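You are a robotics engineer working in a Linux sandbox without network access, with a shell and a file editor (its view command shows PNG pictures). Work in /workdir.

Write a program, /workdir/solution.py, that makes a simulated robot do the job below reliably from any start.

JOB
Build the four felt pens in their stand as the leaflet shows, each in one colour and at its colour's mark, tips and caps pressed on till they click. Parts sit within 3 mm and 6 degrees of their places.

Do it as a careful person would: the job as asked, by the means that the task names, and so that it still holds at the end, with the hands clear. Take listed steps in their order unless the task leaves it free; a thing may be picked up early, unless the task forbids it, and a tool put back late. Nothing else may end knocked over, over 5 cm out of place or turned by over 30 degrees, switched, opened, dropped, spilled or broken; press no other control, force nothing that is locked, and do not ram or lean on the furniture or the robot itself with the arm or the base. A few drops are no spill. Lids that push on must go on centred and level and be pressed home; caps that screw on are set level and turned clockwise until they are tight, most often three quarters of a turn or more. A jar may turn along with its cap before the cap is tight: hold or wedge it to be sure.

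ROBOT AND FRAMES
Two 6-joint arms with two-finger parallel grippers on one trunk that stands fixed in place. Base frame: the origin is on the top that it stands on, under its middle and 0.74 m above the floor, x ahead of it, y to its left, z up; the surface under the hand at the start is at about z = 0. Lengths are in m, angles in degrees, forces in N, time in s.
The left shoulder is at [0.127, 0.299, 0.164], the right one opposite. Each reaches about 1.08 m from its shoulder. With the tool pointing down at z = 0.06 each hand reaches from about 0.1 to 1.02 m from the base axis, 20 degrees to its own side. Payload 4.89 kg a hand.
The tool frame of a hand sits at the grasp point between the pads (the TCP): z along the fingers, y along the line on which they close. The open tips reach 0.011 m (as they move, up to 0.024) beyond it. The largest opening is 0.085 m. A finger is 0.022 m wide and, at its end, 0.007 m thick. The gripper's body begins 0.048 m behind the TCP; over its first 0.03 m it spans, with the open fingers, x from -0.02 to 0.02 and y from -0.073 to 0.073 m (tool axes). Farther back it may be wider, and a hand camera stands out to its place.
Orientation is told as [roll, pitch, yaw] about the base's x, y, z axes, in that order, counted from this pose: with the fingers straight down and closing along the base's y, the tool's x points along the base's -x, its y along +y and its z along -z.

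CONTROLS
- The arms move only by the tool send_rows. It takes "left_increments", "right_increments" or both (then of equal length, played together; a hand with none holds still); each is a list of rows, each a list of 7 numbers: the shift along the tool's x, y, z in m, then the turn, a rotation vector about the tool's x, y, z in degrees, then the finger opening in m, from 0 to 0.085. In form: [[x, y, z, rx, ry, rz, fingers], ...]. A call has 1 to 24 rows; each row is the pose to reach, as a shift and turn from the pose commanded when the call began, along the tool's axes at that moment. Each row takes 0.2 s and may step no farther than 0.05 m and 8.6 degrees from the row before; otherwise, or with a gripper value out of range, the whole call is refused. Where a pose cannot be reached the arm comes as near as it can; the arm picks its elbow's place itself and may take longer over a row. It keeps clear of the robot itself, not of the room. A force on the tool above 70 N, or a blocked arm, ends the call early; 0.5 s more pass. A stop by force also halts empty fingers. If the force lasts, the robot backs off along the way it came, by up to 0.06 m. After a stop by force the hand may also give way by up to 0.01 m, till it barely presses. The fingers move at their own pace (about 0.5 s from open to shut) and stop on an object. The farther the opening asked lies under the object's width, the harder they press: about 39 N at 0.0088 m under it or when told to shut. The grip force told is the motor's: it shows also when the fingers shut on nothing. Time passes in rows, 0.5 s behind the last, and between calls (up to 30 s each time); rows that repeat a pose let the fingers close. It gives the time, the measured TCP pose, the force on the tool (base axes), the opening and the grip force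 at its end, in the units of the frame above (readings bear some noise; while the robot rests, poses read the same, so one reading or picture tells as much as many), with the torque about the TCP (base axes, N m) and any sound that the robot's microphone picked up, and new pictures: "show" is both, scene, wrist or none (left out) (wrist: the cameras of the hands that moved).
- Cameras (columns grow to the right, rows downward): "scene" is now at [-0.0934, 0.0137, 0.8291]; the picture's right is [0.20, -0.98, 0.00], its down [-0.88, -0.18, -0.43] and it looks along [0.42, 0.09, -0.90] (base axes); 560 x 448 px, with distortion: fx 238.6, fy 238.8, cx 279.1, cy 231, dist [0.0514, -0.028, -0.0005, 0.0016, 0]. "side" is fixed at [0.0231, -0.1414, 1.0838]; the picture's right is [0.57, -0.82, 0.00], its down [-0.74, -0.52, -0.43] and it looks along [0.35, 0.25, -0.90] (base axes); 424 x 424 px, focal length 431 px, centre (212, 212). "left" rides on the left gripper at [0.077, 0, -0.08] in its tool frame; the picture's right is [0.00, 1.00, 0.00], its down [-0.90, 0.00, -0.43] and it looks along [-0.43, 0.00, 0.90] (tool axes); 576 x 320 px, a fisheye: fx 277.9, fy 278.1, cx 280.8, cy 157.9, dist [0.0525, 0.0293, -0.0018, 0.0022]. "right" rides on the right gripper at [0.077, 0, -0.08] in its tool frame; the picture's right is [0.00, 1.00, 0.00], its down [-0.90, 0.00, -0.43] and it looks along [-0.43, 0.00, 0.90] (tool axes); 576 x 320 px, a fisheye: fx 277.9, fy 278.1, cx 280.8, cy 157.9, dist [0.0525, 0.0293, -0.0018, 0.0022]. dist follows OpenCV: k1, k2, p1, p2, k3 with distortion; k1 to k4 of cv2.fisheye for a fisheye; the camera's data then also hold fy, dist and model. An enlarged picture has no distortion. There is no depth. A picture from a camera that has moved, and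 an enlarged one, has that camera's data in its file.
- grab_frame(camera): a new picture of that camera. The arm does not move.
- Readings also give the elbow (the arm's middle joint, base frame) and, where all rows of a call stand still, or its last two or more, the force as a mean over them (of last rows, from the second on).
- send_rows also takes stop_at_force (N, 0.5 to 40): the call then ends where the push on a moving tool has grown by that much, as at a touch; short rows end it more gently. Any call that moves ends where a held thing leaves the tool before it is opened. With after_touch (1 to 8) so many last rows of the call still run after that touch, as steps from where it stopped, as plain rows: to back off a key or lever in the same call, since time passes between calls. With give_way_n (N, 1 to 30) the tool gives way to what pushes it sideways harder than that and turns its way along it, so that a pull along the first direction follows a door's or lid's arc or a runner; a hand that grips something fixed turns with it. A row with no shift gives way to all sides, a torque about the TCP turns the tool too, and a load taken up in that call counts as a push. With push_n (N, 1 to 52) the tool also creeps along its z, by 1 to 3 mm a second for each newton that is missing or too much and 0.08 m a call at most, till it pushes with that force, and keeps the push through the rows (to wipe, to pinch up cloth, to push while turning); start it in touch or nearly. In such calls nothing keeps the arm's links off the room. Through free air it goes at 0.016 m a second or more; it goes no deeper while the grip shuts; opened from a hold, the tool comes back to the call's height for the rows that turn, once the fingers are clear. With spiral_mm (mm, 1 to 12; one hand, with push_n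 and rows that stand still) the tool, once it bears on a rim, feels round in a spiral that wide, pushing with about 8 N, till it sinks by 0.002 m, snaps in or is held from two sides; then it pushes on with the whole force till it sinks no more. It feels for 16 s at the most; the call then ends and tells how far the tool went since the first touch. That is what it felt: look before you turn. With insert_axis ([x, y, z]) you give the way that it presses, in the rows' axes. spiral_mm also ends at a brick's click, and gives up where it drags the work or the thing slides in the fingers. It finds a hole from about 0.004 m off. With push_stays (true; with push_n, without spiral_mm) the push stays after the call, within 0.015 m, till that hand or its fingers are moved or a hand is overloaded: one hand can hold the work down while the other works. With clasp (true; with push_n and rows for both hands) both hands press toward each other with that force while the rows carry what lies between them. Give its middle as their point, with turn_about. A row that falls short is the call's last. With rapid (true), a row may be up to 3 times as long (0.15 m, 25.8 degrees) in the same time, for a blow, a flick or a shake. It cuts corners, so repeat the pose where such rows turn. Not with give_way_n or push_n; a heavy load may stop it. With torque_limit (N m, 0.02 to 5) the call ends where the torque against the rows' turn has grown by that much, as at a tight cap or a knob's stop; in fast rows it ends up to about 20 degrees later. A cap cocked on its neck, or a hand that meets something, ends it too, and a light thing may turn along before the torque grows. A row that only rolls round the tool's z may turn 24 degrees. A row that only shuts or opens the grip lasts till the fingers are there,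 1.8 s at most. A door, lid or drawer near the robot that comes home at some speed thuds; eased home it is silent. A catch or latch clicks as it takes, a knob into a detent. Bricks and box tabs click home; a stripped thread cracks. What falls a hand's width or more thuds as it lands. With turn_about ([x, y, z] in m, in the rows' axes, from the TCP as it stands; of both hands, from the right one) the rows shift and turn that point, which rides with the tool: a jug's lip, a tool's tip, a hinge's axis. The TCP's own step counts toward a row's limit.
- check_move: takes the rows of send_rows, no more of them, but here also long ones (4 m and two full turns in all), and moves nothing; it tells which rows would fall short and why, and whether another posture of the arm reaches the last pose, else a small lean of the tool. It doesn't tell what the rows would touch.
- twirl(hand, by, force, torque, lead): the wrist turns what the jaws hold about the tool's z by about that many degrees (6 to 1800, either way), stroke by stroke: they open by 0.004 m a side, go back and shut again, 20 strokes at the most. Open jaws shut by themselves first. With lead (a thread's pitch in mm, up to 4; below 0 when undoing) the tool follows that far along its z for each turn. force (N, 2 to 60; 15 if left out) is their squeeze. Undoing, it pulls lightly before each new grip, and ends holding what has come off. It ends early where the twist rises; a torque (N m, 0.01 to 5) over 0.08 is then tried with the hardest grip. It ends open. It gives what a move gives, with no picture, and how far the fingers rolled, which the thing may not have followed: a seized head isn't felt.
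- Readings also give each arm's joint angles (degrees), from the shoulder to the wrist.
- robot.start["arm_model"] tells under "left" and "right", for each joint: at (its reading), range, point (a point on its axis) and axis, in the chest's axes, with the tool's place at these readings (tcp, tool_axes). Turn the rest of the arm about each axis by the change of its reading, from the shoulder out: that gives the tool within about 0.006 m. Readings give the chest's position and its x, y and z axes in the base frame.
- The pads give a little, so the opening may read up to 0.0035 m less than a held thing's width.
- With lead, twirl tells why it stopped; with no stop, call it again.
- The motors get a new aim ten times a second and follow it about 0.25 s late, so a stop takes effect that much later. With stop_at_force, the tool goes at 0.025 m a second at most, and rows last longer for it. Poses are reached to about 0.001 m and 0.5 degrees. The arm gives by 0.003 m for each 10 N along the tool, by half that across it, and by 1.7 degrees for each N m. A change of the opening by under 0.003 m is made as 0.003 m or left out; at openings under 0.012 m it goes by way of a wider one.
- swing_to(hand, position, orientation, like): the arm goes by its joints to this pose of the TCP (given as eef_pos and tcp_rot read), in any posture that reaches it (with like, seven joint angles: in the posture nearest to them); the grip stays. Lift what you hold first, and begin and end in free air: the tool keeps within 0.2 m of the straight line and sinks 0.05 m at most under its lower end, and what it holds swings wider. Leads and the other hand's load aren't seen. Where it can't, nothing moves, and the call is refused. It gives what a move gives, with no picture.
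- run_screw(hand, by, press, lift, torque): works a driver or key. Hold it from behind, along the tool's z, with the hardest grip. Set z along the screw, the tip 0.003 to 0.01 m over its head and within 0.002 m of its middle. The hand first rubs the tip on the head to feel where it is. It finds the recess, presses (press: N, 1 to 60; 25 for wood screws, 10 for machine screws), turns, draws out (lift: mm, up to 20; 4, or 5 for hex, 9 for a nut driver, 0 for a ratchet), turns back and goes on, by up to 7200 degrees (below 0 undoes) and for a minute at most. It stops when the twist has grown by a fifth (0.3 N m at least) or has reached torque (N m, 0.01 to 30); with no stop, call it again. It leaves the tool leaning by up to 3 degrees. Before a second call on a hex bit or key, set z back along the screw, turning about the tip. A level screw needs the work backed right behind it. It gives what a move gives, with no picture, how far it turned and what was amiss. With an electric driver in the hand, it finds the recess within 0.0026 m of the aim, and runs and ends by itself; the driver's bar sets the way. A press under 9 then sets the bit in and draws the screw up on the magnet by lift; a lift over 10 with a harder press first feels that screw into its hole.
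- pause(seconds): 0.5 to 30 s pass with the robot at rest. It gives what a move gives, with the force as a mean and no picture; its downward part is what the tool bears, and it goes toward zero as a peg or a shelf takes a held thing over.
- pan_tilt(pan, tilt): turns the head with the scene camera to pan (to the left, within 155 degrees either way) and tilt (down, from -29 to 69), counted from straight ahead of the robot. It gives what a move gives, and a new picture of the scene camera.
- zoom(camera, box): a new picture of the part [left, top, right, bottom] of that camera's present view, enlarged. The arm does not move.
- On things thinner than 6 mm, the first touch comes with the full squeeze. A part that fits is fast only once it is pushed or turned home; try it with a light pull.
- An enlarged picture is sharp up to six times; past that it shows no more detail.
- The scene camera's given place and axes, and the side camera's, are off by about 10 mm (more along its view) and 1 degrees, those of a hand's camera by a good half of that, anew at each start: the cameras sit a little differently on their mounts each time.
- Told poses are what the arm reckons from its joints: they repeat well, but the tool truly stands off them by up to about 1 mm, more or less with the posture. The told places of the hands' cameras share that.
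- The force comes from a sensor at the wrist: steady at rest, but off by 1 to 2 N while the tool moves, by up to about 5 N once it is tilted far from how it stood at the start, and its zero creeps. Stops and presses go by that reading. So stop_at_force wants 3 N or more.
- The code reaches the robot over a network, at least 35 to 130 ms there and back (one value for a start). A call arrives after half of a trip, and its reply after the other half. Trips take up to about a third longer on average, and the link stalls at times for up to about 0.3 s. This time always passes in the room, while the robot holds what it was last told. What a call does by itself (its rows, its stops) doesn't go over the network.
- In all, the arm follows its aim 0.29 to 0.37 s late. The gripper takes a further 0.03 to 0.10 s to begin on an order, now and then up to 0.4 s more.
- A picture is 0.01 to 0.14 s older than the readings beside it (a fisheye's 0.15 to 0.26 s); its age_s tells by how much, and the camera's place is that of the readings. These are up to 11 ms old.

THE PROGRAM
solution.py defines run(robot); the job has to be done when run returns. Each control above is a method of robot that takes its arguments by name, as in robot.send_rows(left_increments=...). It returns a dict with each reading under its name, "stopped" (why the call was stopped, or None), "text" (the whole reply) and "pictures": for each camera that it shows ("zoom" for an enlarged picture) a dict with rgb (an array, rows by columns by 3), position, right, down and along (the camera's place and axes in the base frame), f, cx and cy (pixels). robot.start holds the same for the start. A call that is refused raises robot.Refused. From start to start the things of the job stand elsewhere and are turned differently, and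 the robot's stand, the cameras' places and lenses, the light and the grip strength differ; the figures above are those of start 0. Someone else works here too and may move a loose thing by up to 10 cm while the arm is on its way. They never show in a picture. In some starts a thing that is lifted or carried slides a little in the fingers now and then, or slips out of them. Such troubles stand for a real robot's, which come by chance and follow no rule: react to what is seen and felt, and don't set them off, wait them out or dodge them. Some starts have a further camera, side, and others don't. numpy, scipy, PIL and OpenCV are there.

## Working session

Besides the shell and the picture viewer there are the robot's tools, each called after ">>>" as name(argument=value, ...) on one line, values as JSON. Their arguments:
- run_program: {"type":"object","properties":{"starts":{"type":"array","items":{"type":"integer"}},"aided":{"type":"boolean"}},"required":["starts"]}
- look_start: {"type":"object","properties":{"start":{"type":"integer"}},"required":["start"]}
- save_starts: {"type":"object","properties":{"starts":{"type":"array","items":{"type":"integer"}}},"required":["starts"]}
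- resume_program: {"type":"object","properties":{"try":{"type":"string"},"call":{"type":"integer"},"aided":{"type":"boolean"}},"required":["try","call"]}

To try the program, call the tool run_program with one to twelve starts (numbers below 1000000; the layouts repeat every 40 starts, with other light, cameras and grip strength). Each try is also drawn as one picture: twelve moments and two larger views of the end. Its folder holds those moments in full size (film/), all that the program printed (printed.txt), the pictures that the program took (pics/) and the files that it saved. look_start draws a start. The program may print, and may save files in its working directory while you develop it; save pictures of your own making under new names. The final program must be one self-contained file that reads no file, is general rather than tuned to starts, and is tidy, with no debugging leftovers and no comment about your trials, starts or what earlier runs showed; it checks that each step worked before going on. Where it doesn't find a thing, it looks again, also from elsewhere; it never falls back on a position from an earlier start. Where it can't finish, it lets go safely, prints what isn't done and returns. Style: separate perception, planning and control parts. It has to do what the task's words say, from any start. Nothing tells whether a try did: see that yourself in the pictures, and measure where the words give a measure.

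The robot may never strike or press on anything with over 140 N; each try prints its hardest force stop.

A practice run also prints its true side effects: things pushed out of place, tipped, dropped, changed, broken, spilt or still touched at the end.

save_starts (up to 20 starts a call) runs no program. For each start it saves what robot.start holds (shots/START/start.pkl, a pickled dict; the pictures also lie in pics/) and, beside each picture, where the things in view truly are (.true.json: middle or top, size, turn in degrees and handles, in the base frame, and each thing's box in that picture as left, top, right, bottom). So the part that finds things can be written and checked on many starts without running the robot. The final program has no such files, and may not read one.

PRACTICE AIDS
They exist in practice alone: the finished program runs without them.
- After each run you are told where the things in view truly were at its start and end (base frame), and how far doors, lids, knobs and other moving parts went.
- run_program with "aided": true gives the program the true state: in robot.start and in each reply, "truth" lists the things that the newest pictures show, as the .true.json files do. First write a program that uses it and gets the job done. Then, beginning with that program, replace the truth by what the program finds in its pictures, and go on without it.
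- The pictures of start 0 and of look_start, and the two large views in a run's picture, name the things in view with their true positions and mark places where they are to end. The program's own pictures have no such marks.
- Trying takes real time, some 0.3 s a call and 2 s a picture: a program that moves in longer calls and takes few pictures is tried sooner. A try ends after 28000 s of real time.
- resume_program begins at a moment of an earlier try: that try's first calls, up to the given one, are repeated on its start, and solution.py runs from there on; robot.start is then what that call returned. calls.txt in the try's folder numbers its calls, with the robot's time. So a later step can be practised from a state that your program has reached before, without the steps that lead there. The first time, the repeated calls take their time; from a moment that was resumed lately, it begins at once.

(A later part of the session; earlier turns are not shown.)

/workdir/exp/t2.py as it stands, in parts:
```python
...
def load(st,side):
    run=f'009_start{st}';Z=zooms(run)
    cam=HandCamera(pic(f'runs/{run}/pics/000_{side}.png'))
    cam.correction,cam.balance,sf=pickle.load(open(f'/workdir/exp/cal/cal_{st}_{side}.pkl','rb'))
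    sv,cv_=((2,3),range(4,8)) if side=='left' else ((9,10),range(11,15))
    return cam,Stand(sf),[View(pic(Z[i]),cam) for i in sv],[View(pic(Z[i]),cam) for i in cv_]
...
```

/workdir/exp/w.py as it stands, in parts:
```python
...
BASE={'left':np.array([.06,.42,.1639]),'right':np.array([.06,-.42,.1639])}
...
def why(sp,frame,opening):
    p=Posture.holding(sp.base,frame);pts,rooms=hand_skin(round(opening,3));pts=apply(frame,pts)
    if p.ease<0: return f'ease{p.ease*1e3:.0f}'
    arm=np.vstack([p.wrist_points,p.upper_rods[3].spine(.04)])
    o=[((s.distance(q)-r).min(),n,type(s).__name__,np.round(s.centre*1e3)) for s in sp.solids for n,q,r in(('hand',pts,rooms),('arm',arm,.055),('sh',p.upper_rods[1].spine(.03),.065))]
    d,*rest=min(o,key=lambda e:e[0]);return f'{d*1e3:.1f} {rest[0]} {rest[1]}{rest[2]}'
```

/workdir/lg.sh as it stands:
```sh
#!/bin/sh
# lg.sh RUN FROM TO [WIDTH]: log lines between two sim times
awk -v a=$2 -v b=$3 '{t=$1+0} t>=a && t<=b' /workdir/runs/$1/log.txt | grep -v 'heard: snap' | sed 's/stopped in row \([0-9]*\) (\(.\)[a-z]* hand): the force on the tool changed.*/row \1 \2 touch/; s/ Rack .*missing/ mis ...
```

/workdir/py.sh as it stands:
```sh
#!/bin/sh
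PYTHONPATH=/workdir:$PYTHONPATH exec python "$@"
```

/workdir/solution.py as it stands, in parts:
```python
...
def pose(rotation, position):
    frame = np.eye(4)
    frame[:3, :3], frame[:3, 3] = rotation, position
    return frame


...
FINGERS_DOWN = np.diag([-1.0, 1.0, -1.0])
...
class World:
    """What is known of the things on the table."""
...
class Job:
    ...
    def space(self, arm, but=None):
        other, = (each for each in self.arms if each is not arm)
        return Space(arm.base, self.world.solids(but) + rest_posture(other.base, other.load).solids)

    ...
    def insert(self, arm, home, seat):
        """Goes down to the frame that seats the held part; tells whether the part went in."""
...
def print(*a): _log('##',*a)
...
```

>>> run_program(starts=[6,7,10,12,14,16,8,9,13,15,17,18])

```text
start 6: the program ran to its end; ended at 1648 s after 1024 calls; force stops 0; side effects: none; picture: runs/022_start6/film.png
truly, at the start (base frame, m): pen stand middle [0.315, 0.134, 0.015], turned -124.0 degrees; felt pen barrel middle [0.348, 0.358, 0.048], turned -85.0 degrees; ink core middle [0.279, 0.409, 0.039], turned -85.0 degrees; felt pen barrel middle [0.339, 0.47, 0.048], turned -85.0 degrees; ink core middle [0.288, 0.297, 0.039], turned -85.0 degrees; felt pen barrel middle [0.352, 0.302, 0.048], turned -85.0 degrees; ink core middle [0.275, 0.464, 0.039], turned -85.0 degrees; felt pen barrel middle [0.343, 0.414, 0.048], turned -85.0 degrees; ink core middle [0.284, 0.353, 0.039], turned -85.0 degrees; felt pen tip middle [0.236, -0.279, 0.007], turned -96.0 degrees; felt pen cap middle [0.313, -0.122, 0.025], turned -90.0 degrees; felt pen tip middle [0.189, -0.189, 0.007], turned 64.0 degrees; felt pen cap middle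 [0.367, -0.064, 0.025], turned -180.0 degrees; felt pen tip middle [0.228, -0.093, 0.007], turned 41.0 degrees; felt pen cap middle [0.348, -0.183, 0.041], turned 0.0 degrees; felt pen tip middle [0.283, -0.071, 0.027], turned -90.0 degrees
truly, at the end (base frame, m): pen stand middle [0.315, 0.134, 0.015], turned -124.0 degrees; felt pen barrel middle [0.366, 0.193, 0.048], turned 33.0 degrees; ink core middle [0.365, 0.193, 0.047], turned 148.0 degrees; felt pen barrel middle [0.336, 0.151, 0.048], turned -27.0 degrees; ink core middle [0.336, 0.151, 0.047], turned -21.0 degrees; felt pen barrel middle [0.307, 0.108, 0.048], turned -101.0 degrees; ink core middle [0.308, 0.108, 0.047], turned 100.0 degrees; felt pen barrel middle [0.278, 0.065, 0.048], turned -42.0 degrees; ink core middle [0.278, 0.064, 0.047], turned -113.0 degrees; felt pen tip middle [0.366, 0.193, 0.104], turned -74.0 degrees; felt pen cap middle [0.365, 0.192, 0.105], turned -125.0 degrees; felt pen tip middle [0.336, 0.151, 0.103], turned -120.0 degrees; felt pen cap middle [0.336, 0.15, 0.105], turned -124.0 degrees; felt pen tip middle [0.307, 0.108, 0.103], turned -45.0 degrees; felt pen cap middle [0.306, 0.107, 0.105], turned -122.0 degrees; felt pen cap middle [0.277, 0.064, 0.105], turned -124.0 degrees
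1648s c1024 z125 All four pens are built. (0 setbacks, cpu 123)

start 7: the program ran to its end; ended at 1634 s after 1058 calls; force stops 0; side effects: none; picture: runs/022_start7/film.png
truly, at the start (base frame, m): pen stand middle [0.318, 0.006, 0.015], turned -59.0 degrees; felt pen barrel middle [0.334, 0.263, 0.048], turned -88.0 degrees; ink core middle [0.268, 0.316, 0.039], turned -88.0 degrees; felt pen barrel middle [0.33, 0.375, 0.048], turned -88.0 degrees; ink core middle [0.272, 0.205, 0.039], turned -88.0 degrees; felt pen barrel middle [0.336, 0.207, 0.048], turned -88.0 degrees; ink core middle [0.266, 0.372, 0.039], turned -88.0 degrees; felt pen barrel middle [0.332, 0.319, 0.048], turned -88.0 degrees; ink core middle [0.27, 0.261, 0.039], turned -88.0 degrees; felt pen tip middle [0.212, -0.346, 0.007], turned 159.0 degrees; felt pen cap middle [0.428, -0.256, 0.008], turned 11.0 degrees; felt pen tip middle [0.218, -0.274, 0.007], turned 78.0 degrees; felt pen cap middle [0.348, -0.171, 0.041], turned 0.0 degrees; felt pen tip middle [0.24, -0.226, 0.007], turned 73.0 degrees; felt pen cap middle [0.348, -0.283, 0.041], turned 0.0 degrees; felt pen tip middle [0.207, -0.201, 0.007], turned -70.0 degrees
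truly, at the end (base frame, m): pen stand middle [0.318, 0.006, 0.015], turned -58.0 degrees; felt pen barrel middle [0.284, 0.077, 0.048], turned -43.0 degrees; ink core middle [0.285, 0.077, 0.047], turned -103.0 degrees; felt pen barrel middle [0.311, 0.032, 0.048], turned -44.0 degrees; ink core middle [0.312, 0.033, 0.047], turned -42.0 degrees; felt pen barrel middle [0.339, -0.012, 0.048], turned -45.0 degrees; ink core middle [0.339, -0.012, 0.047], turned 128.0 degrees; felt pen barrel middle [0.366, -0.057, 0.048], turned -45.0 degrees; ink core middle [0.366, -0.057, 0.047], turned -27.0 degrees; felt pen tip middle [0.284, 0.077, 0.103], turned -166.0 degrees; felt pen cap middle [0.285, 0.076, 0.105], turned -58.0 degrees; felt pen tip middle [0.311, 0.032, 0.103], turned -143.0 degrees; felt pen cap middle [0.312, 0.031, 0.105], turned -57.0 degrees; felt pen tip middle [0.338, -0.012, 0.103], turned 77.0 degrees; felt pen cap middle [0.339, -0.013, 0.105], turned -59.0 degrees; felt pen tip middle [0.366, -0.057, 0.103], turned -136.0 degrees
1634s c1058 z114 All four pens are built. (0 setbacks, cpu 86)

start 10: the program ran to its end; ended at 1876 s after 1099 calls; force stops 0; side effects: none; picture: runs/022_start10/film.png
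truly, at the start (base frame, m): pen stand middle [0.297, -0.02, 0.015], turned -138.0 degrees; felt pen barrel middle [0.326, 0.238, 0.048], turned -94.0 degrees; ink core middle [0.267, 0.298, 0.039], turned -94.0 degrees; felt pen barrel middle [0.335, 0.349, 0.048], turned -94.0 degrees; ink core middle [0.258, 0.187, 0.039], turned -94.0 degrees; felt pen barrel middle [0.322, 0.182, 0.048], turned -94.0 degrees; ink core middle [0.271, 0.354, 0.039], turned -94.0 degrees; felt pen barrel middle [0.331, 0.294, 0.048], turned -94.0 degrees; ink core middle [0.263, 0.243, 0.039], turned -94.0 degrees; felt pen tip middle [0.321, -0.382, 0.007], turned 170.0 degrees; felt pen cap middle [0.354, -0.204, 0.024], turned 57.0 degrees; felt pen tip middle [0.231, -0.296, 0.007], turned 113.0 degrees; felt pen cap middle [0.431, -0.117, 0.008], turned -26.0 degrees; felt pen tip middle [0.283, -0.227, 0.027], turned -90.0 degrees; felt pen cap middle [0.387, -0.306, 0.022], turned 99.0 degrees; felt pen tip middle [0.237, -0.157, 0.007], turned -56.0 degrees
truly, at the end (base frame, m): pen stand middle [0.297, -0.02, 0.015], turned -139.0 degrees; felt pen barrel middle [0.361, 0.026, 0.048], turned 11.0 degrees; ink core middle [0.36, 0.026, 0.047], turned -35.0 degrees; felt pen barrel middle [0.322, -0.008, 0.048], turned -49.0 degrees; ink core middle [0.322, -0.008, 0.047], turned -51.0 degrees; felt pen barrel middle [0.283, -0.043, 0.048], turned -127.0 degrees; ink core middle [0.282, -0.043, 0.047], turned 146.0 degrees; felt pen barrel middle [0.244, -0.077, 0.048], turned -63.0 degrees; ink core middle [0.244, -0.077, 0.047], turned -72.0 degrees; felt pen tip middle [0.361, 0.026, 0.103], turned -62.0 degrees; felt pen cap middle [0.36, 0.025, 0.105],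 turned -139.0 degrees; felt pen tip middle [0.322, -0.008, 0.103], turned -136.0 degrees; felt pen cap middle [0.321, -0.009, 0.105], turned -139.0 degrees; felt pen tip middle [0.283, -0.043, 0.103], turned 30.0 degrees; felt pen cap middle [0.282, -0.044, 0.105], turned -138.0 degrees; felt pen tip middle [0.244, -0.078, 0.103], turned 75.0 degrees
673s c404 z54 the red tip is not where it was. | 924s c540 z72 the hand was stopped on its way. | 1876s c1099 z134 All four pens are built. (2 setbacks, cpu 141)

start 12: the program ran to its end; ended at 1571 s after 965 calls; force stops 0; side effects: none; picture: runs/022_start12/film.png
truly, at the start (base frame, m): pen stand middle [0.242, 0.091, 0.015], turned -154.0 degrees; felt pen barrel middle [0.28, 0.293, 0.048], turned -98.0 degrees; felt pen barrel middle [0.295, 0.404, 0.048], turned -98.0 degrees; ink core middle [0.21, 0.246, 0.039], turned -98.0 degrees; felt pen barrel middle [0.273, 0.238, 0.048], turned -98.0 degrees; ink core middle [0.232, 0.412, 0.039], turned -98.0 degrees; felt pen barrel middle [0.288, 0.349, 0.048], turned -98.0 degrees; felt pen tip middle [0.255, -0.332, 0.007], turned -162.0 degrees; felt pen cap middle [0.384, -0.15, 0.008], turned 19.0 degrees; felt pen tip middle [0.158, -0.198, 0.007], turned 153.0 degrees; felt pen cap middle [0.273, -0.097, 0.025], turned -152.0 degrees; felt pen tip middle [0.233, -0.177, 0.027], turned -90.0 degrees; felt pen cap middle [0.298, -0.233, 0.041], turned 0.0 degrees; felt pen tip middle [0.233, -0.121, 0.027], turned -90.0 degrees; felt pen cap middle [0.298, -0.289, 0.041], turned 0.0 degrees; pen leaflet middle [0.548, 0.014, 0.133], turned -83.0 degrees
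truly, at the end (base frame, m): pen stand middle [0.242, 0.091, 0.015], turned -154.0 degrees; felt pen barrel middle [0.316, 0.118, 0.048], turned -6.0 degrees; felt pen barrel middle [0.269, 0.095, 0.048], turned 3.0 degrees; felt pen barrel middle [0.222, 0.072, 0.048], turned -7.0 degrees; ink core middle [0.222, 0.072, 0.047], turned 42.0 degrees; felt pen barrel middle [0.176, 0.05, 0.048], turned -129.0 degrees; felt pen tip middle [0.316, 0.119, 0.103], turned -165.0 degrees; felt pen cap middle [0.315, 0.118, 0.105], turned -155.0 degrees; felt pen tip middle [0.269, 0.095, 0.103], turned -89.0 degrees; felt pen cap middle [0.268, 0.095, 0.105], turned -155.0 degrees; felt pen tip middle [0.222, 0.072, 0.103], turned -15.0 degrees; felt pen cap middle [0.221, 0.072, 0.105], turned -154.0 degrees; felt pen tip middle [0.176, 0.05, 0.103], turned -16.0 degrees; felt pen cap middle [0.175, 0.049, 0.105], turned -154.0 degrees; barrel block middle [0.252, 0.325, 0.011], turned -98.0 degrees; yellow t-shirt middle [0.182, 0.634, 0.035], its own corners (two of the hem, then the upper outer ends) [[0.157, 0.694, 0.001], [0.204, 0.643, 0.001], [0.17, 0.53, 0.002], [0.142, 0.61, 0.001]], the middle of its top edge [0.161, 0.618, 0.077], 17% lying open
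1274s c779 z87 the hand was stopped on its way. | 1571s c965 z108 All four pens are built. (1 setbacks, cpu 105)

start 14: the program ran to its end; ended at 1770 s after 1090 calls; force stops 0; side effects: none; picture: runs/022_start14/film.png
truly, at the start (base frame, m): pen stand middle [0.331, 0.088, 0.015], turned 57.0 degrees; felt pen barrel middle [0.335, 0.32, 0.048], turned -85.0 degrees; ink core middle [0.266, 0.37, 0.039], turned -85.0 degrees; felt pen barrel middle [0.325, 0.431, 0.048], turned -85.0 degrees; ink core middle [0.277, 0.258, 0.039], turned -85.0 degrees; felt pen barrel middle [0.341, 0.264, 0.048], turned -85.0 degrees; ink core middle [0.261, 0.425, 0.039], turned -85.0 degrees; felt pen barrel middle [0.33, 0.376, 0.048], turned -85.0 degrees; ink core middle [0.272, 0.314, 0.039], turned -85.0 degrees; felt pen tip middle [0.232, -0.271, 0.007], turned -119.0 degrees; felt pen cap middle [0.327, -0.188, 0.025], turned 171.0 degrees; felt pen tip middle [0.242, -0.205, 0.007], turned 73.0 degrees; felt pen cap middle [0.392, -0.138, 0.018], turned 89.0 degrees; felt pen tip middle [0.283, -0.177, 0.027], turned -90.0 degrees; felt pen cap middle [0.355, -0.25, 0.025], turned 89.0 degrees; felt pen tip middle [0.238, -0.125, 0.007], turned -61.0 degrees
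truly, at the end (base frame, m): pen stand middle [0.331, 0.088, 0.015], turned 57.0 degrees; felt pen barrel middle [0.282, 0.027, 0.048], turned -101.0 degrees; ink core middle [0.282, 0.027, 0.047], turned 106.0 degrees; felt pen barrel middle [0.31, 0.071, 0.048], turned -29.0 degrees; ink core middle [0.31, 0.07, 0.047], turned -32.0 degrees; felt pen barrel middle [0.339, 0.114, 0.048], turned 31.0 degrees; ink core middle [0.338, 0.114, 0.047], turned 98.0 degrees; felt pen barrel middle [0.367, 0.158, 0.048], turned -14.0 degrees; ink core middle [0.366, 0.158, 0.047], turned -69.0 degrees; felt pen tip middle [0.282, 0.027, 0.103], turned -120.0 degrees; felt pen cap middle [0.283, 0.028, 0.105], turned 59.0 degrees; felt pen tip middle [0.31, 0.071, 0.103], turned -166.0 degrees; felt pen cap middle [0.311, 0.072, 0.105], turned 57.0 degrees; felt pen tip middle [0.339, 0.114, 0.103], turned 30.0 degrees; felt pen cap middle [0.339, 0.115, 0.105], turned 56.0 degrees; felt pen tip middle [0.367, 0.158, 0.103], turned 91.0 degrees
882s c530 z68 the blue tip is not where it was. | 1770s c1090 z126 All four pens are built. (1 setbacks, cpu 128)

start 16: the program ran to its end; ended at 1811 s after 1069 calls; force stops 0; side effects: none; picture: runs/022_start16/film.png
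truly, at the start (base frame, m): pen stand middle [0.272, 0.049, 0.015], turned 40.0 degrees; felt pen barrel middle [0.328, 0.252, 0.048], turned -94.0 degrees; ink core middle [0.269, 0.313, 0.039], turned -94.0 degrees; felt pen barrel middle [0.337, 0.364, 0.048], turned -94.0 degrees; ink core middle [0.26, 0.201, 0.039], turned -94.0 degrees; felt pen barrel middle [0.324, 0.196, 0.048], turned -94.0 degrees; ink core middle [0.273, 0.369, 0.039], turned -94.0 degrees; felt pen barrel middle [0.333, 0.308, 0.048], turned -94.0 degrees; ink core middle [0.265, 0.257, 0.039], turned -94.0 degrees; felt pen tip middle [0.268, -0.379, 0.007], turned -69.0 degrees; felt pen cap middle [0.325, -0.238, 0.025], turned -25.0 degrees; felt pen tip middle [0.283, -0.283, 0.027], turned -90.0 degrees; felt pen cap middle [0.348, -0.171, 0.041], turned 0.0 degrees; felt pen tip middle [0.283, -0.227, 0.027], turned -90.0 degrees; felt pen cap middle [0.397, -0.267, 0.018], turned 98.0 degrees; felt pen tip middle [0.206, -0.173, 0.007], turned -123.0 degrees
truly, at the end (base frame, m): pen stand middle [0.272, 0.049, 0.015], turned 40.0 degrees; felt pen barrel middle [0.208, 0.005, 0.048], turned -122.0 degrees; ink core middle [0.207, 0.004, 0.047], turned -87.0 degrees; felt pen barrel middle [0.247, 0.038, 0.048], turned -49.0 degrees; ink core middle [0.247, 0.038, 0.047], turned -56.0 degrees; felt pen barrel middle [0.287, 0.071, 0.048], turned 4.0 degrees; ink core middle [0.287, 0.072, 0.047], turned 122.0 degrees; felt pen barrel middle [0.327, 0.105, 0.048], turned -31.0 degrees; ink core middle [0.327, 0.105, 0.047], turned -30.0 degrees; felt pen tip middle [0.208, 0.004, 0.103], turned 90.0 degrees; felt pen cap middle [0.209, 0.005, 0.105], turned 41.0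 degrees; felt pen tip middle [0.247, 0.038, 0.103], turned 45.0 degrees; felt pen cap middle [0.248, 0.039, 0.105], turned 40.0 degrees; felt pen tip middle [0.287, 0.071, 0.103], turned 38.0 degrees; felt pen cap middle [0.288, 0.072, 0.105], turned 42.0 degrees; felt pen tip middle [0.327, 0.105, 0.103], turned 59.0 degrees
1065s c616 z72 the green tip is not where it was. | 1811s c1069 z122 All four pens are built. (1 setbacks, cpu 114)

start 8: the program ran to its end; ended at 15 s after 11 calls; force stops 0; side effects: none; picture: runs/022_start8/film.png
truly, at the start (base frame, m): pen stand middle [0.285, 0.017, 0.015], turned 128.0 degrees; felt pen barrel middle [0.341, 0.253, 0.048], turned -95.0 degrees; ink core middle [0.282, 0.315, 0.039], turned -95.0 degrees; felt pen barrel middle [0.351, 0.365, 0.048], turned -95.0 degrees; ink core middle [0.272, 0.203, 0.039], turned -95.0 degrees; felt pen barrel middle [0.336, 0.197, 0.048], turned -95.0 degrees; ink core middle [0.287, 0.37, 0.039], turned -95.0 degrees; felt pen barrel middle [0.346, 0.309, 0.048], turned -95.0 degrees; ink core middle [0.277, 0.259, 0.039], turned -95.0 degrees; felt pen cap middle [0.367, -0.214, 0.025], turned -155.0 degrees; felt pen tip middle [0.234, -0.28, 0.007], turned -130.0 degrees; felt pen cap middle [0.321, -0.174, 0.025], turned -177.0 degrees; felt pen cap middle [0.313, -0.301, 0.025], turned -159.0 degrees; felt pen tip middle [0.196, -0.181, 0.007], turned -148.0 degrees; felt pen cap middle [0.434, -0.34, 0.008], turned -52.0 degrees; pen leaflet middle [0.596, 0.127, 0.133], turned -84.0 degrees
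truly, at the end (base frame, m): pen stand middle [0.285, 0.017, 0.015], turned 128.0 degrees; felt pen barrel middle [0.341, 0.253, 0.048], turned -95.0 degrees; ink core middle [0.282, 0.315, 0.039], turned -95.0 degrees; felt pen barrel middle [0.351, 0.365, 0.048], turned -95.0 degrees; ink core middle [0.272, 0.203, 0.039], turned -95.0 degrees; felt pen barrel middle [0.336, 0.197, 0.048], turned -95.0 degrees; ink core middle [0.287, 0.37, 0.039], turned -95.0 degrees; felt pen barrel middle [0.346, 0.309, 0.048], turned -95.0 degrees; ink core middle [0.277, 0.259, 0.039], turned -95.0 degrees; felt pen cap middle [0.367, -0.214, 0.025], turned -155.0 degrees; felt pen tip middle [0.234, -0.28, 0.007], turned -130.0 degrees; felt pen cap middle [0.321, -0.174, 0.025], turned -177.0 degrees; felt pen cap middle [0.313, -0.301, 0.025], turned -159.0 degrees; felt pen tip middle [0.196, -0.181, 0.007], turned -148.0 degrees; felt pen cap middle [0.434, -0.34, 0.008], turned -52.0 degrees; yellow t-shirt middle [0.232, 0.584, 0.035], its own corners (two of the hem, then the upper outer ends) [[0.206, 0.644, 0.001], [0.254, 0.593, 0.001], [0.22, 0.481, 0.002], [0.192, 0.56, 0.001]], the middle of its top edge [0.211, 0.568, 0.077], 17% lying open
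0s c0 z-1 the right arm cannot get out of the way. | 2s c2 z-1 the right arm cannot get out of the way. | 4s c4 z-1 the right arm cannot get out of the way. | 7s c6 z-1 the right arm cannot get out of the way. | 12s c9 z-1 the right arm cannot get out of the way. | 15s c11 z-1 Not fitted: red barrel, green barrel, blue barrel, black barrel, red ink core, green ink core, blue ink core, black ink core, red tip, green tip, blue tip, black tip, red cap, green cap, blue cap, black cap. (5 setbacks, cpu 0)

start 9: the program ran to its end; ended at 1734 s after 1020 calls; force stops 0; side effects: none; picture: runs/022_start9/film.png
truly, at the start (base frame, m): pen stand middle [0.272, 0.118, 0.015], turned -82.0 degrees; felt pen barrel middle [0.324, 0.339, 0.048], turned -89.0 degrees; ink core middle [0.259, 0.394, 0.039], turned -89.0 degrees; felt pen barrel middle [0.322, 0.451, 0.048], turned -89.0 degrees; ink core middle [0.262, 0.282, 0.039], turned -89.0 degrees; felt pen barrel middle [0.326, 0.283, 0.048], turned -89.0 degrees; ink core middle [0.258, 0.45, 0.039], turned -89.0 degrees; felt pen barrel middle [0.323, 0.395, 0.048], turned -89.0 degrees; ink core middle [0.26, 0.338, 0.039], turned -89.0 degrees; felt pen tip middle [0.213, -0.239, 0.007], turned 67.0 degrees; felt pen cap middle [0.348, -0.127, 0.041], turned 0.0 degrees; felt pen tip middle [0.208, -0.173, 0.007], turned -174.0 degrees; felt pen cap middle [0.404, -0.031, 0.008], turned 29.0 degrees; felt pen tip middle [0.228, -0.134, 0.007], turned -2.0 degrees; felt pen cap middle [0.334, -0.207, 0.025], turned -152.0 degrees; felt pen tip middle [0.23, -0.085, 0.007], turned -57.0 degrees
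truly, at the end (base frame, m): pen stand middle [0.273, 0.118, 0.015], turned -82.0 degrees; felt pen barrel middle [0.27, 0.197, 0.048], turned -59.0 degrees; ink core middle [0.27, 0.196, 0.047], turned 132.0 degrees; felt pen barrel middle [0.277, 0.146, 0.048], turned -30.0 degrees; ink core middle [0.277, 0.145, 0.047], turned -14.0 degrees; felt pen barrel middle [0.284, 0.094, 0.048], turned -61.0 degrees; ink core middle [0.284, 0.094, 0.047], turned 105.0 degrees; felt pen barrel middle [0.292, 0.042, 0.048], turned -45.0 degrees; ink core middle [0.292, 0.043, 0.047], turned 123.0 degrees; felt pen tip middle [0.27, 0.197, 0.103], turned -1.0 degrees; felt pen cap middle [0.27, 0.195, 0.105], turned -82.0 degrees; felt pen tip middle [0.277, 0.146, 0.104], turned 29.0 degrees; felt pen cap middle [0.277, 0.144, 0.105], turned -82.0 degrees; felt pen tip middle [0.284, 0.094, 0.103], turned -15.0 degrees; felt pen cap middle [0.284, 0.093, 0.105], turned -82.0 degrees; felt pen tip middle [0.291, 0.042, 0.103], turned -89.0 degrees
1177s c692 z81 the hand cannot get there. | 1734s c1020 z127 All four pens are built. (1 setbacks, cpu 117)

start 13: the program ran to its end; ended at 1525 s after 949 calls; force stops 0; side effects: none; picture: runs/022_start13/film.png
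truly, at the start (base frame, m): pen stand middle [0.29, 0.059, 0.015], turned -101.0 degrees; felt pen barrel middle [0.34, 0.274, 0.048], turned -90.0 degrees; ink core middle [0.276, 0.329, 0.039], turned -90.0 degrees; felt pen barrel middle [0.34, 0.386, 0.048], turned -90.0 degrees; ink core middle [0.277, 0.217, 0.039], turned -90.0 degrees; felt pen barrel middle [0.341, 0.218, 0.048], turned -90.0 degrees; ink core middle [0.276, 0.385, 0.039], turned -90.0 degrees; felt pen barrel middle [0.34, 0.33, 0.048], turned -90.0 degrees; ink core middle [0.276, 0.273, 0.039], turned -90.0 degrees; felt pen tip middle [0.221, -0.32, 0.007], turned 80.0 degrees; felt pen cap middle [0.406, -0.148, 0.01], turned -142.0 degrees; felt pen tip middle [0.23, -0.212, 0.007], turned -48.0 degrees; felt pen cap middle [0.366, -0.083, 0.011], turned -10.0 degrees; felt pen tip middle [0.218, -0.159, 0.007], turned 142.0 degrees; felt pen cap middle [0.316, -0.258, 0.025], turned 46.0 degrees; felt pen tip middle [0.281, -0.13, 0.027], turned -90.0 degrees
truly, at the end (base frame, m): pen stand middle [0.291, 0.058, 0.015], turned -101.0 degrees; felt pen barrel middle [0.313, 0.134, 0.048], turned -75.0 degrees; ink core middle [0.313, 0.133, 0.047], turned 90.0 degrees; felt pen barrel middle [0.304, 0.082, 0.048], turned -31.0 degrees; ink core middle [0.304, 0.082, 0.047], turned -36.0 degrees; felt pen barrel middle [0.294, 0.032, 0.048], turned -73.0 degrees; ink core middle [0.294, 0.032, 0.047], turned 118.0 degrees; felt pen barrel middle [0.284, -0.02, 0.048], turned -46.0 degrees; ink core middle [0.284, -0.02, 0.047], turned -62.0 degrees; felt pen tip middle [0.313, 0.134, 0.103], turned 167.0 degrees; felt pen cap middle [0.313, 0.133, 0.105], turned -101.0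 degrees; felt pen tip middle [0.304, 0.082, 0.103], turned -166.0 degrees; felt pen cap middle [0.303, 0.081, 0.105], turned -101.0 degrees; felt pen tip middle [0.294, 0.032, 0.103], turned 151.0 degrees; felt pen cap middle [0.294, 0.03, 0.105], turned -101.0 degrees; felt pen tip middle [0.284, -0.02, 0.104], turned -107.0 degrees
1525s c949 z107 All four pens are built. (0 setbacks, cpu 94)

start 15: the program ran to its end; ended at 1828 s after 1076 calls; force stops 0; side effects: none; picture: runs/022_start15/film.png
truly, at the start (base frame, m): pen stand middle [0.264, 0.022, 0.015], turned 12.0 degrees; felt pen barrel middle [0.332, 0.213, 0.048], turned -90.0 degrees; ink core middle [0.268, 0.269, 0.039], turned -90.0 degrees; felt pen barrel middle [0.332, 0.325, 0.048], turned -90.0 degrees; ink core middle [0.267, 0.157, 0.039], turned -90.0 degrees; felt pen barrel middle [0.331, 0.157, 0.048], turned -90.0 degrees; ink core middle [0.268, 0.325, 0.039], turned -90.0 degrees; felt pen barrel middle [0.332, 0.269, 0.048], turned -90.0 degrees; ink core middle [0.268, 0.213, 0.039], turned -90.0 degrees; felt pen tip middle [0.282, -0.434, 0.007], turned 1.0 degrees; felt pen cap middle [0.348, -0.277, 0.041], turned 0.0 degrees; felt pen tip middle [0.242, -0.347, 0.007], turned 86.0 degrees; felt pen cap middle [0.336, -0.17, 0.008], turned 95.0 degrees; felt pen tip middle [0.233, -0.3, 0.007], turned 97.0 degrees; felt pen cap middle [0.426, -0.331, 0.008], turned -119.0 degrees; felt pen tip middle [0.283, -0.221, 0.027], turned -90.0 degrees
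truly, at the end (base frame, m): pen stand middle [0.264, 0.022, 0.015], turned 12.0 degrees; felt pen barrel middle [0.187, 0.014, 0.048], turned 0.0 degrees; ink core middle [0.187, 0.014, 0.047], turned -60.0 degrees; felt pen barrel middle [0.237, 0.025, 0.048], turned -35.0 degrees; ink core middle [0.237, 0.025, 0.047], turned -50.0 degrees; felt pen barrel middle [0.288, 0.035, 0.048], turned -17.0 degrees; ink core middle [0.288, 0.036, 0.047], turned 72.0 degrees; felt pen barrel middle [0.339, 0.046, 0.048], turned -34.0 degrees; ink core middle [0.339, 0.046, 0.047], turned -47.0 degrees; felt pen tip middle [0.187, 0.014, 0.103], turned 29.0 degrees; felt pen cap middle [0.188, 0.014, 0.105], turned 10.0 degrees; felt pen tip middle [0.237, 0.025, 0.103], turned 141.0 degrees; felt pen cap middle [0.238, 0.025, 0.105], turned 12.0 degrees; felt pen tip middle [0.288, 0.035, 0.103], turned -122.0 degrees; felt pen cap middle [0.289, 0.036, 0.105], turned 10.0 degrees; felt pen tip middle [0.339, 0.046, 0.103], turned -120.0 degrees
858s c491 z60 there is no room to take the blue tip. | 915s c531 z68 there is no room to take the blue tip. | 1828s c1076 z126 All four pens are built. (2 setbacks, cpu 137)

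start 17: the program ran to its end; ended at 1764 s after 1099 calls; force stops 0; side effects: none; picture: runs/022_start17/film.png
truly, at the start (base frame, m): pen stand middle [0.332, 0.007, 0.015], turned -142.0 degrees; felt pen barrel middle [0.326, 0.22, 0.048], turned -89.0 degrees; ink core middle [0.261, 0.275, 0.039], turned -89.0 degrees; felt pen barrel middle [0.324, 0.332, 0.048], turned -89.0 degrees; ink core middle [0.262, 0.163, 0.039], turned -89.0 degrees; felt pen barrel middle [0.326, 0.164, 0.048], turned -89.0 degrees; ink core middle [0.26, 0.331, 0.039], turned -89.0 degrees; felt pen barrel middle [0.325, 0.276, 0.048], turned -89.0 degrees; ink core middle [0.262, 0.219, 0.039], turned -89.0 degrees; felt pen tip middle [0.247, -0.388, 0.007], turned 104.0 degrees; felt pen cap middle [0.391, -0.211, 0.008], turned -1.0 degrees; felt pen tip middle [0.206, -0.309, 0.007], turned 46.0 degrees; felt pen cap middle [0.302, -0.113, 0.008], turned 85.0 degrees; felt pen tip middle [0.242, -0.218, 0.007], turned -85.0 degrees; felt pen cap middle [0.348, -0.283, 0.041], turned 0.0 degrees; felt pen tip middle [0.236, -0.173, 0.007], turned -123.0 degrees
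truly, at the end (base frame, m): pen stand middle [0.332, 0.007, 0.015], turned -141.0 degrees; felt pen barrel middle [0.398, 0.05, 0.048], turned 14.0 degrees; ink core middle [0.398, 0.049, 0.047], turned -14.0 degrees; felt pen barrel middle [0.358, 0.017, 0.048], turned -45.0 degrees; ink core middle [0.358, 0.018, 0.047], turned -43.0 degrees; felt pen barrel middle [0.317, -0.015, 0.048], turned 16.0 degrees; ink core middle [0.318, -0.015, 0.047], turned 135.0 degrees; felt pen barrel middle [0.276, -0.047, 0.048], turned -43.0 degrees; ink core middle [0.277, -0.047, 0.047], turned -22.0 degrees; felt pen tip middle [0.398, 0.05, 0.104], turned 45.0 degrees; felt pen cap middle [0.397, 0.049, 0.105], turned -141.0 degrees; felt pen tip middle [0.358, 0.017, 0.103], turned -136.0 degrees; felt pen cap middle [0.357, 0.016, 0.105], turned -141.0 degrees; felt pen tip middle [0.317, -0.015, 0.103], turned -90.0 degrees; felt pen cap middle [0.316, -0.016, 0.105], turned -140.0 degrees; felt pen tip middle [0.276, -0.047, 0.103], turned -88.0 degrees
1145s c708 z84 the hand was stopped on its way. | 1764s c1099 z129 All four pens are built. (1 setbacks, cpu 123)

start 18: the program ran to its end; ended at 1290 s after 815 calls; force stops 0; side effects: none; picture: runs/022_start18/film.png
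truly, at the start (base frame, m): pen stand middle [0.272, -0.037, 0.015], turned -3.0 degrees; felt pen barrel middle [0.339, 0.24, 0.048], turned -96.0 degrees; ink core middle [0.282, 0.303, 0.039], turned -96.0 degrees; felt pen barrel middle [0.351, 0.352, 0.048], turned -96.0 degrees; ink core middle [0.269, 0.192, 0.039], turned -96.0 degrees; felt pen barrel middle [0.333, 0.185, 0.048], turned -96.0 degrees; ink core middle [0.288, 0.359, 0.039], turned -96.0 degrees; felt pen barrel middle [0.345, 0.296, 0.048], turned -96.0 degrees; ink core middle [0.275, 0.247, 0.039], turned -96.0 degrees; felt pen tip middle [0.283, -0.339, 0.027], turned -90.0 degrees; felt pen cap middle [0.39, -0.228, 0.008], turned 180.0 degrees; felt pen tip middle [0.222, -0.274, 0.007], turned 56.0 degrees; felt pen cap middle [0.425, -0.161, 0.008], turned -62.0 degrees; felt pen tip middle [0.283, -0.227, 0.027], turned -90.0 degrees; felt pen cap middle [0.38, -0.301, 0.025], turned -121.0 degrees; felt pen tip middle [0.283, -0.171, 0.027], turned -90.0 degrees
truly, at the end (base frame, m): pen stand middle [0.272, -0.037, 0.015], turned -3.0 degrees; felt pen barrel middle [0.195, -0.025, 0.048], turned -36.0 degrees; ink core middle [0.196, -0.025, 0.047], turned -91.0 degrees; felt pen barrel middle [0.247, -0.028, 0.048], turned -48.0 degrees; ink core middle [0.247, -0.028, 0.047], turned -17.0 degrees; felt pen barrel middle [0.299, -0.031, 0.048], turned -20.0 degrees; ink core middle [0.299, -0.031, 0.047], turned -123.0 degrees; felt pen barrel middle [0.351, -0.034, 0.048], turned -50.0 degrees; ink core middle [0.351, -0.033, 0.047], turned -51.0 degrees; felt pen tip middle [0.195, -0.025, 0.103], turned 176.0 degrees; felt pen cap middle [0.196, -0.025, 0.105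], turned -2.0 degrees; felt pen tip middle [0.247, -0.028, 0.103], turned -74.0 degrees; felt pen cap middle [0.248, -0.028, 0.105], turned -3.0 degrees; felt pen tip middle [0.299, -0.031, 0.103], turned -120.0 degrees; felt pen cap middle [0.3, -0.031, 0.105], turned -3.0 degrees; felt pen tip middle [0.351, -0.034, 0.103], turned -120.0 degrees
1290s c815 z90 All four pens are built. (0 setbacks, cpu 84)
```

```bash
cd /workdir && cp solution.py /workdir/runs/good_022.py; grep -c LEANT runs/022*/log.txt | grep -v :0; for x in "10 650 674" "10 905 925" "12 1255 1275" "17 1125 1146" "14 860 883" "16 1020 1066" "9 1150 1178"; do set -- $x; echo S$1; ./lg.sh 022_start$1 $2 $3 150 | grep -v "pick False\|seen\|press\|DONE"; done; cat > exp/t31.py <<'E'
import sys;sys.path.insert(0,'/workdir/exp')
from t26 import *
for st in range(20):
    r=pickle.load(open(f'shots/{st}/start.pkl','rb'));o=[]
    for side in BASE:
        f=pose(Rotation.from_euler('xyz',r[side+'_tcp_rot'],degrees=True).as_matrix()@FINGERS_DOWN,r[side+'_eef_pos'])
        o.append(f"{np.round(f[:3,3]*1e3)} {r[side+'_tcp_rot'][2]:.0f} {why(space(World(),side),f,.085).split('[')[0] }")
    print(st,*o)
E
./py.sh exp/t31.py
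```

```text
S10
673s c404 z54 ## Looking again, since the red tip is not where it was.
673s c404 z54   last fits {'Stand': 0.9, 'Board': 0.98, 'Part': 0.01} black tip [229.7 -297.0 5.9] yaw 115 pitch -0.5 0.00
S10
910s c532 z72   confirm right green tip [-0.4 0.2 0.0] 0.93 tilt 23 open [17.1]
919s c537 z72 pick True right green tip w [13.7] [-22.4 -0.1 18.1][0.94 -0.00 0.34]
923s c539 z72   stop: stopped in row 17 (right hand): the held thing left the tool; the commanded pose is now the measured one
923s c539 z72   heard: thud
924s c540 z72 ## Looking again, since the hand was stopped on its way.
924s c540 z72   last fits {'Stand': 0.9, 'Board': 0.94, 'Part': 0.93} green tip [318.9 -390.7 6.3] yaw 170 pitch -0.5 0.93
S12
1256s c769 z87   confirm right blue cap [-0.4 0.8 1.4] 0.97 tilt 0 open [35.9]
1268s c776 z87 pick True right blue cap w [20.3] [0.4 -0.3 50.0][0.00 -0.00 -1.00]
1273s c778 z87   stop: stopped in row 20 (right hand): the held thing left the tool; the commanded pose is now the measured one
1273s c778 z87   heard: thud
1274s c779 z87 ## Looking again, since the hand was stopped on its way.
1274s c779 z87   last fits {'Stand': 0.87, 'Board': 0.97, 'Part': 0.97} blue cap [296.4 -289.2 42.7] yaw -51 pitch 89.5 0.97
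S17
1128s c698 z84   confirm right green cap [0.2 -0.3 -0.0] 0.98 tilt 0 open [56.0]
1138s c704 z84 pick True right green cap w [50.0] [5.1 25.1 15.6][0.00 -1.00 -0.03]
1144s c707 z84   stop: stopped in row 13 (right hand): the held thing left the tool; the commanded pose is now the measured one
1145s c708 z84 ## Looking again, since the hand was stopped on its way.
1145s c708 z84   last fits {'Stand': 0.71, 'Board': 0.99, 'Part': 0.98} green cap [390.9 -210.2 9.7] yaw -91 pitch 1.6 0.98
S14
867s c524 z67 inspect blue tip [230.4 -128.9 7.2] yaw -61 pitch -0.1 moved [1.7 0.7 0.7]
882s c530 z68 ## Looking again, since the blue tip is not where it was.
882s c530 z68   last fits {'Stand': 0.73, 'Board': 0.98, 'Part': 0.0} black tip [230.4 -128.9 7.2] yaw -61 pitch -0.1 0.00
S16
1023s c596 z69 roll True green tip
1052s c610 z71 inspect green tip [273.7 -391.7 6.3] yaw 20 pitch 0.1 moved [-0.2 2.0 -0.7]
1065s c616 z72 ## Looking again, since the green tip is not where it was.
1065s c616 z72   last fits {'Stand': 0.86, 'Board': 0.98, 'Part': 0.0} black tip [273.7 -391.7 6.3] yaw 20 pitch 0.1 0.00
S9
1154s c678 z79 pick True right green cap w [18.3] [0.1 -0.8 50.4][0.00 0.00 -1.00]
1162s c683 z80   held 0.90 foot [0.9 0.2 -0.6] tilt [-0.0 0.7 0.0]
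1162s c683 z80   seat [271.1 197.3 79.8] stand 0.86 [-0.1 0.1 -0.1] pen 0.84 [0.2 0.5 0.1]
1170s c686 z80 insert True green cap off [0.7 0.2 1.9] F [0.7 0.0 1.9]
1177s c692 z81   clip -155.7 green cap [270.7 197.3 105.7] yaw -85 pitch 89.9 0.76
1177s c692 z81 ## Looking again, since the hand cannot get there.
1177s c692 z81   last fits {'Stand': 0.96, 'Board': 0.98, 'Part': 0.95} green cap [270.7 197.3 105.7] yaw -85 pitch 89.9 0.76
0 [555. 541. 319.] 0 -9.4 arm Box [474. -24. 346.] 0 -36.2 arm Box
1 [533. 173. 331.] -0 -20.9 arm Box [ 643. -266.  291.] 0 -34.6 hand Box
2 [568. 556. 274.] 0 36.3 arm Box [388.  21. 338.] 0 -27.9 arm Box
3 [624. 427. 311.] 0 -16.4 hand Box [469. -80. 337.] -0 -27.2 arm Box
4 [532. 396. 301.] 0 8.9 arm Box [ 546. -129.  334.] 0 -24.0 arm Box
5 [544. 420. 335.] 0 -25.1 arm Box [554. -89. 308.] 0 1.6 arm Box
6 [586. 464. 292.] 0 17.9 arm Box [558. -55. 313.] 0 -3.4 arm Box
7 [431. 198. 355.] 0 -45.1 arm Box [ 589. -181.  288.] 0 18.9 hand Box
8 [544. 251. 253.] 0 53.9 arm Box [ 658. -306.  261.] 0 -50.3 hand Box
9 [426. 488. 289.] 0 20.7 arm Box [474.  24. 292.] 0 18.0 arm Box
10 [582. 283. 330.] 0 -20.3 arm Box [ 509. -236.  326.] 0 -16.1 arm Box
11 [590. 319. 346.] 0 -36.5 arm Box [ 569. -178.  342.] 0 -32.3 arm Box
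12 [615. 496. 252.] 0 -6.8 hand Box [ 604. -143.  281.] 0 3.9 hand Box
13 [633. 378. 279.] 0 -25.3 hand Box [ 547. -126.  296.] 0 14.4 arm Box
14 [548. 331. 313.] 0 -3.2 arm Box [ 546. -128.  342.] 0 -32.5 arm Box
15 [576. 144. 323.] 0 -13.2 arm Box [ 475. -299.  355.] 0 -44.9 arm Box
16 [518. 217. 291.] 0 19.0 arm Box [ 510. -235.  316.] 0 -5.7 arm Box
17 [518. 216. 343.] 0 -32.7 arm Box [ 526. -196.  259.] -0 50.8 arm Box
18 [622. 281. 303.] 0 -13.8 hand Box [ 600. -197.  313.] 0 -2.6 arm Box
19 [468. 308. 352.] -0 -42.1 arm Box [ 541. -150.  338.] 0 -28.1 arm Box
```

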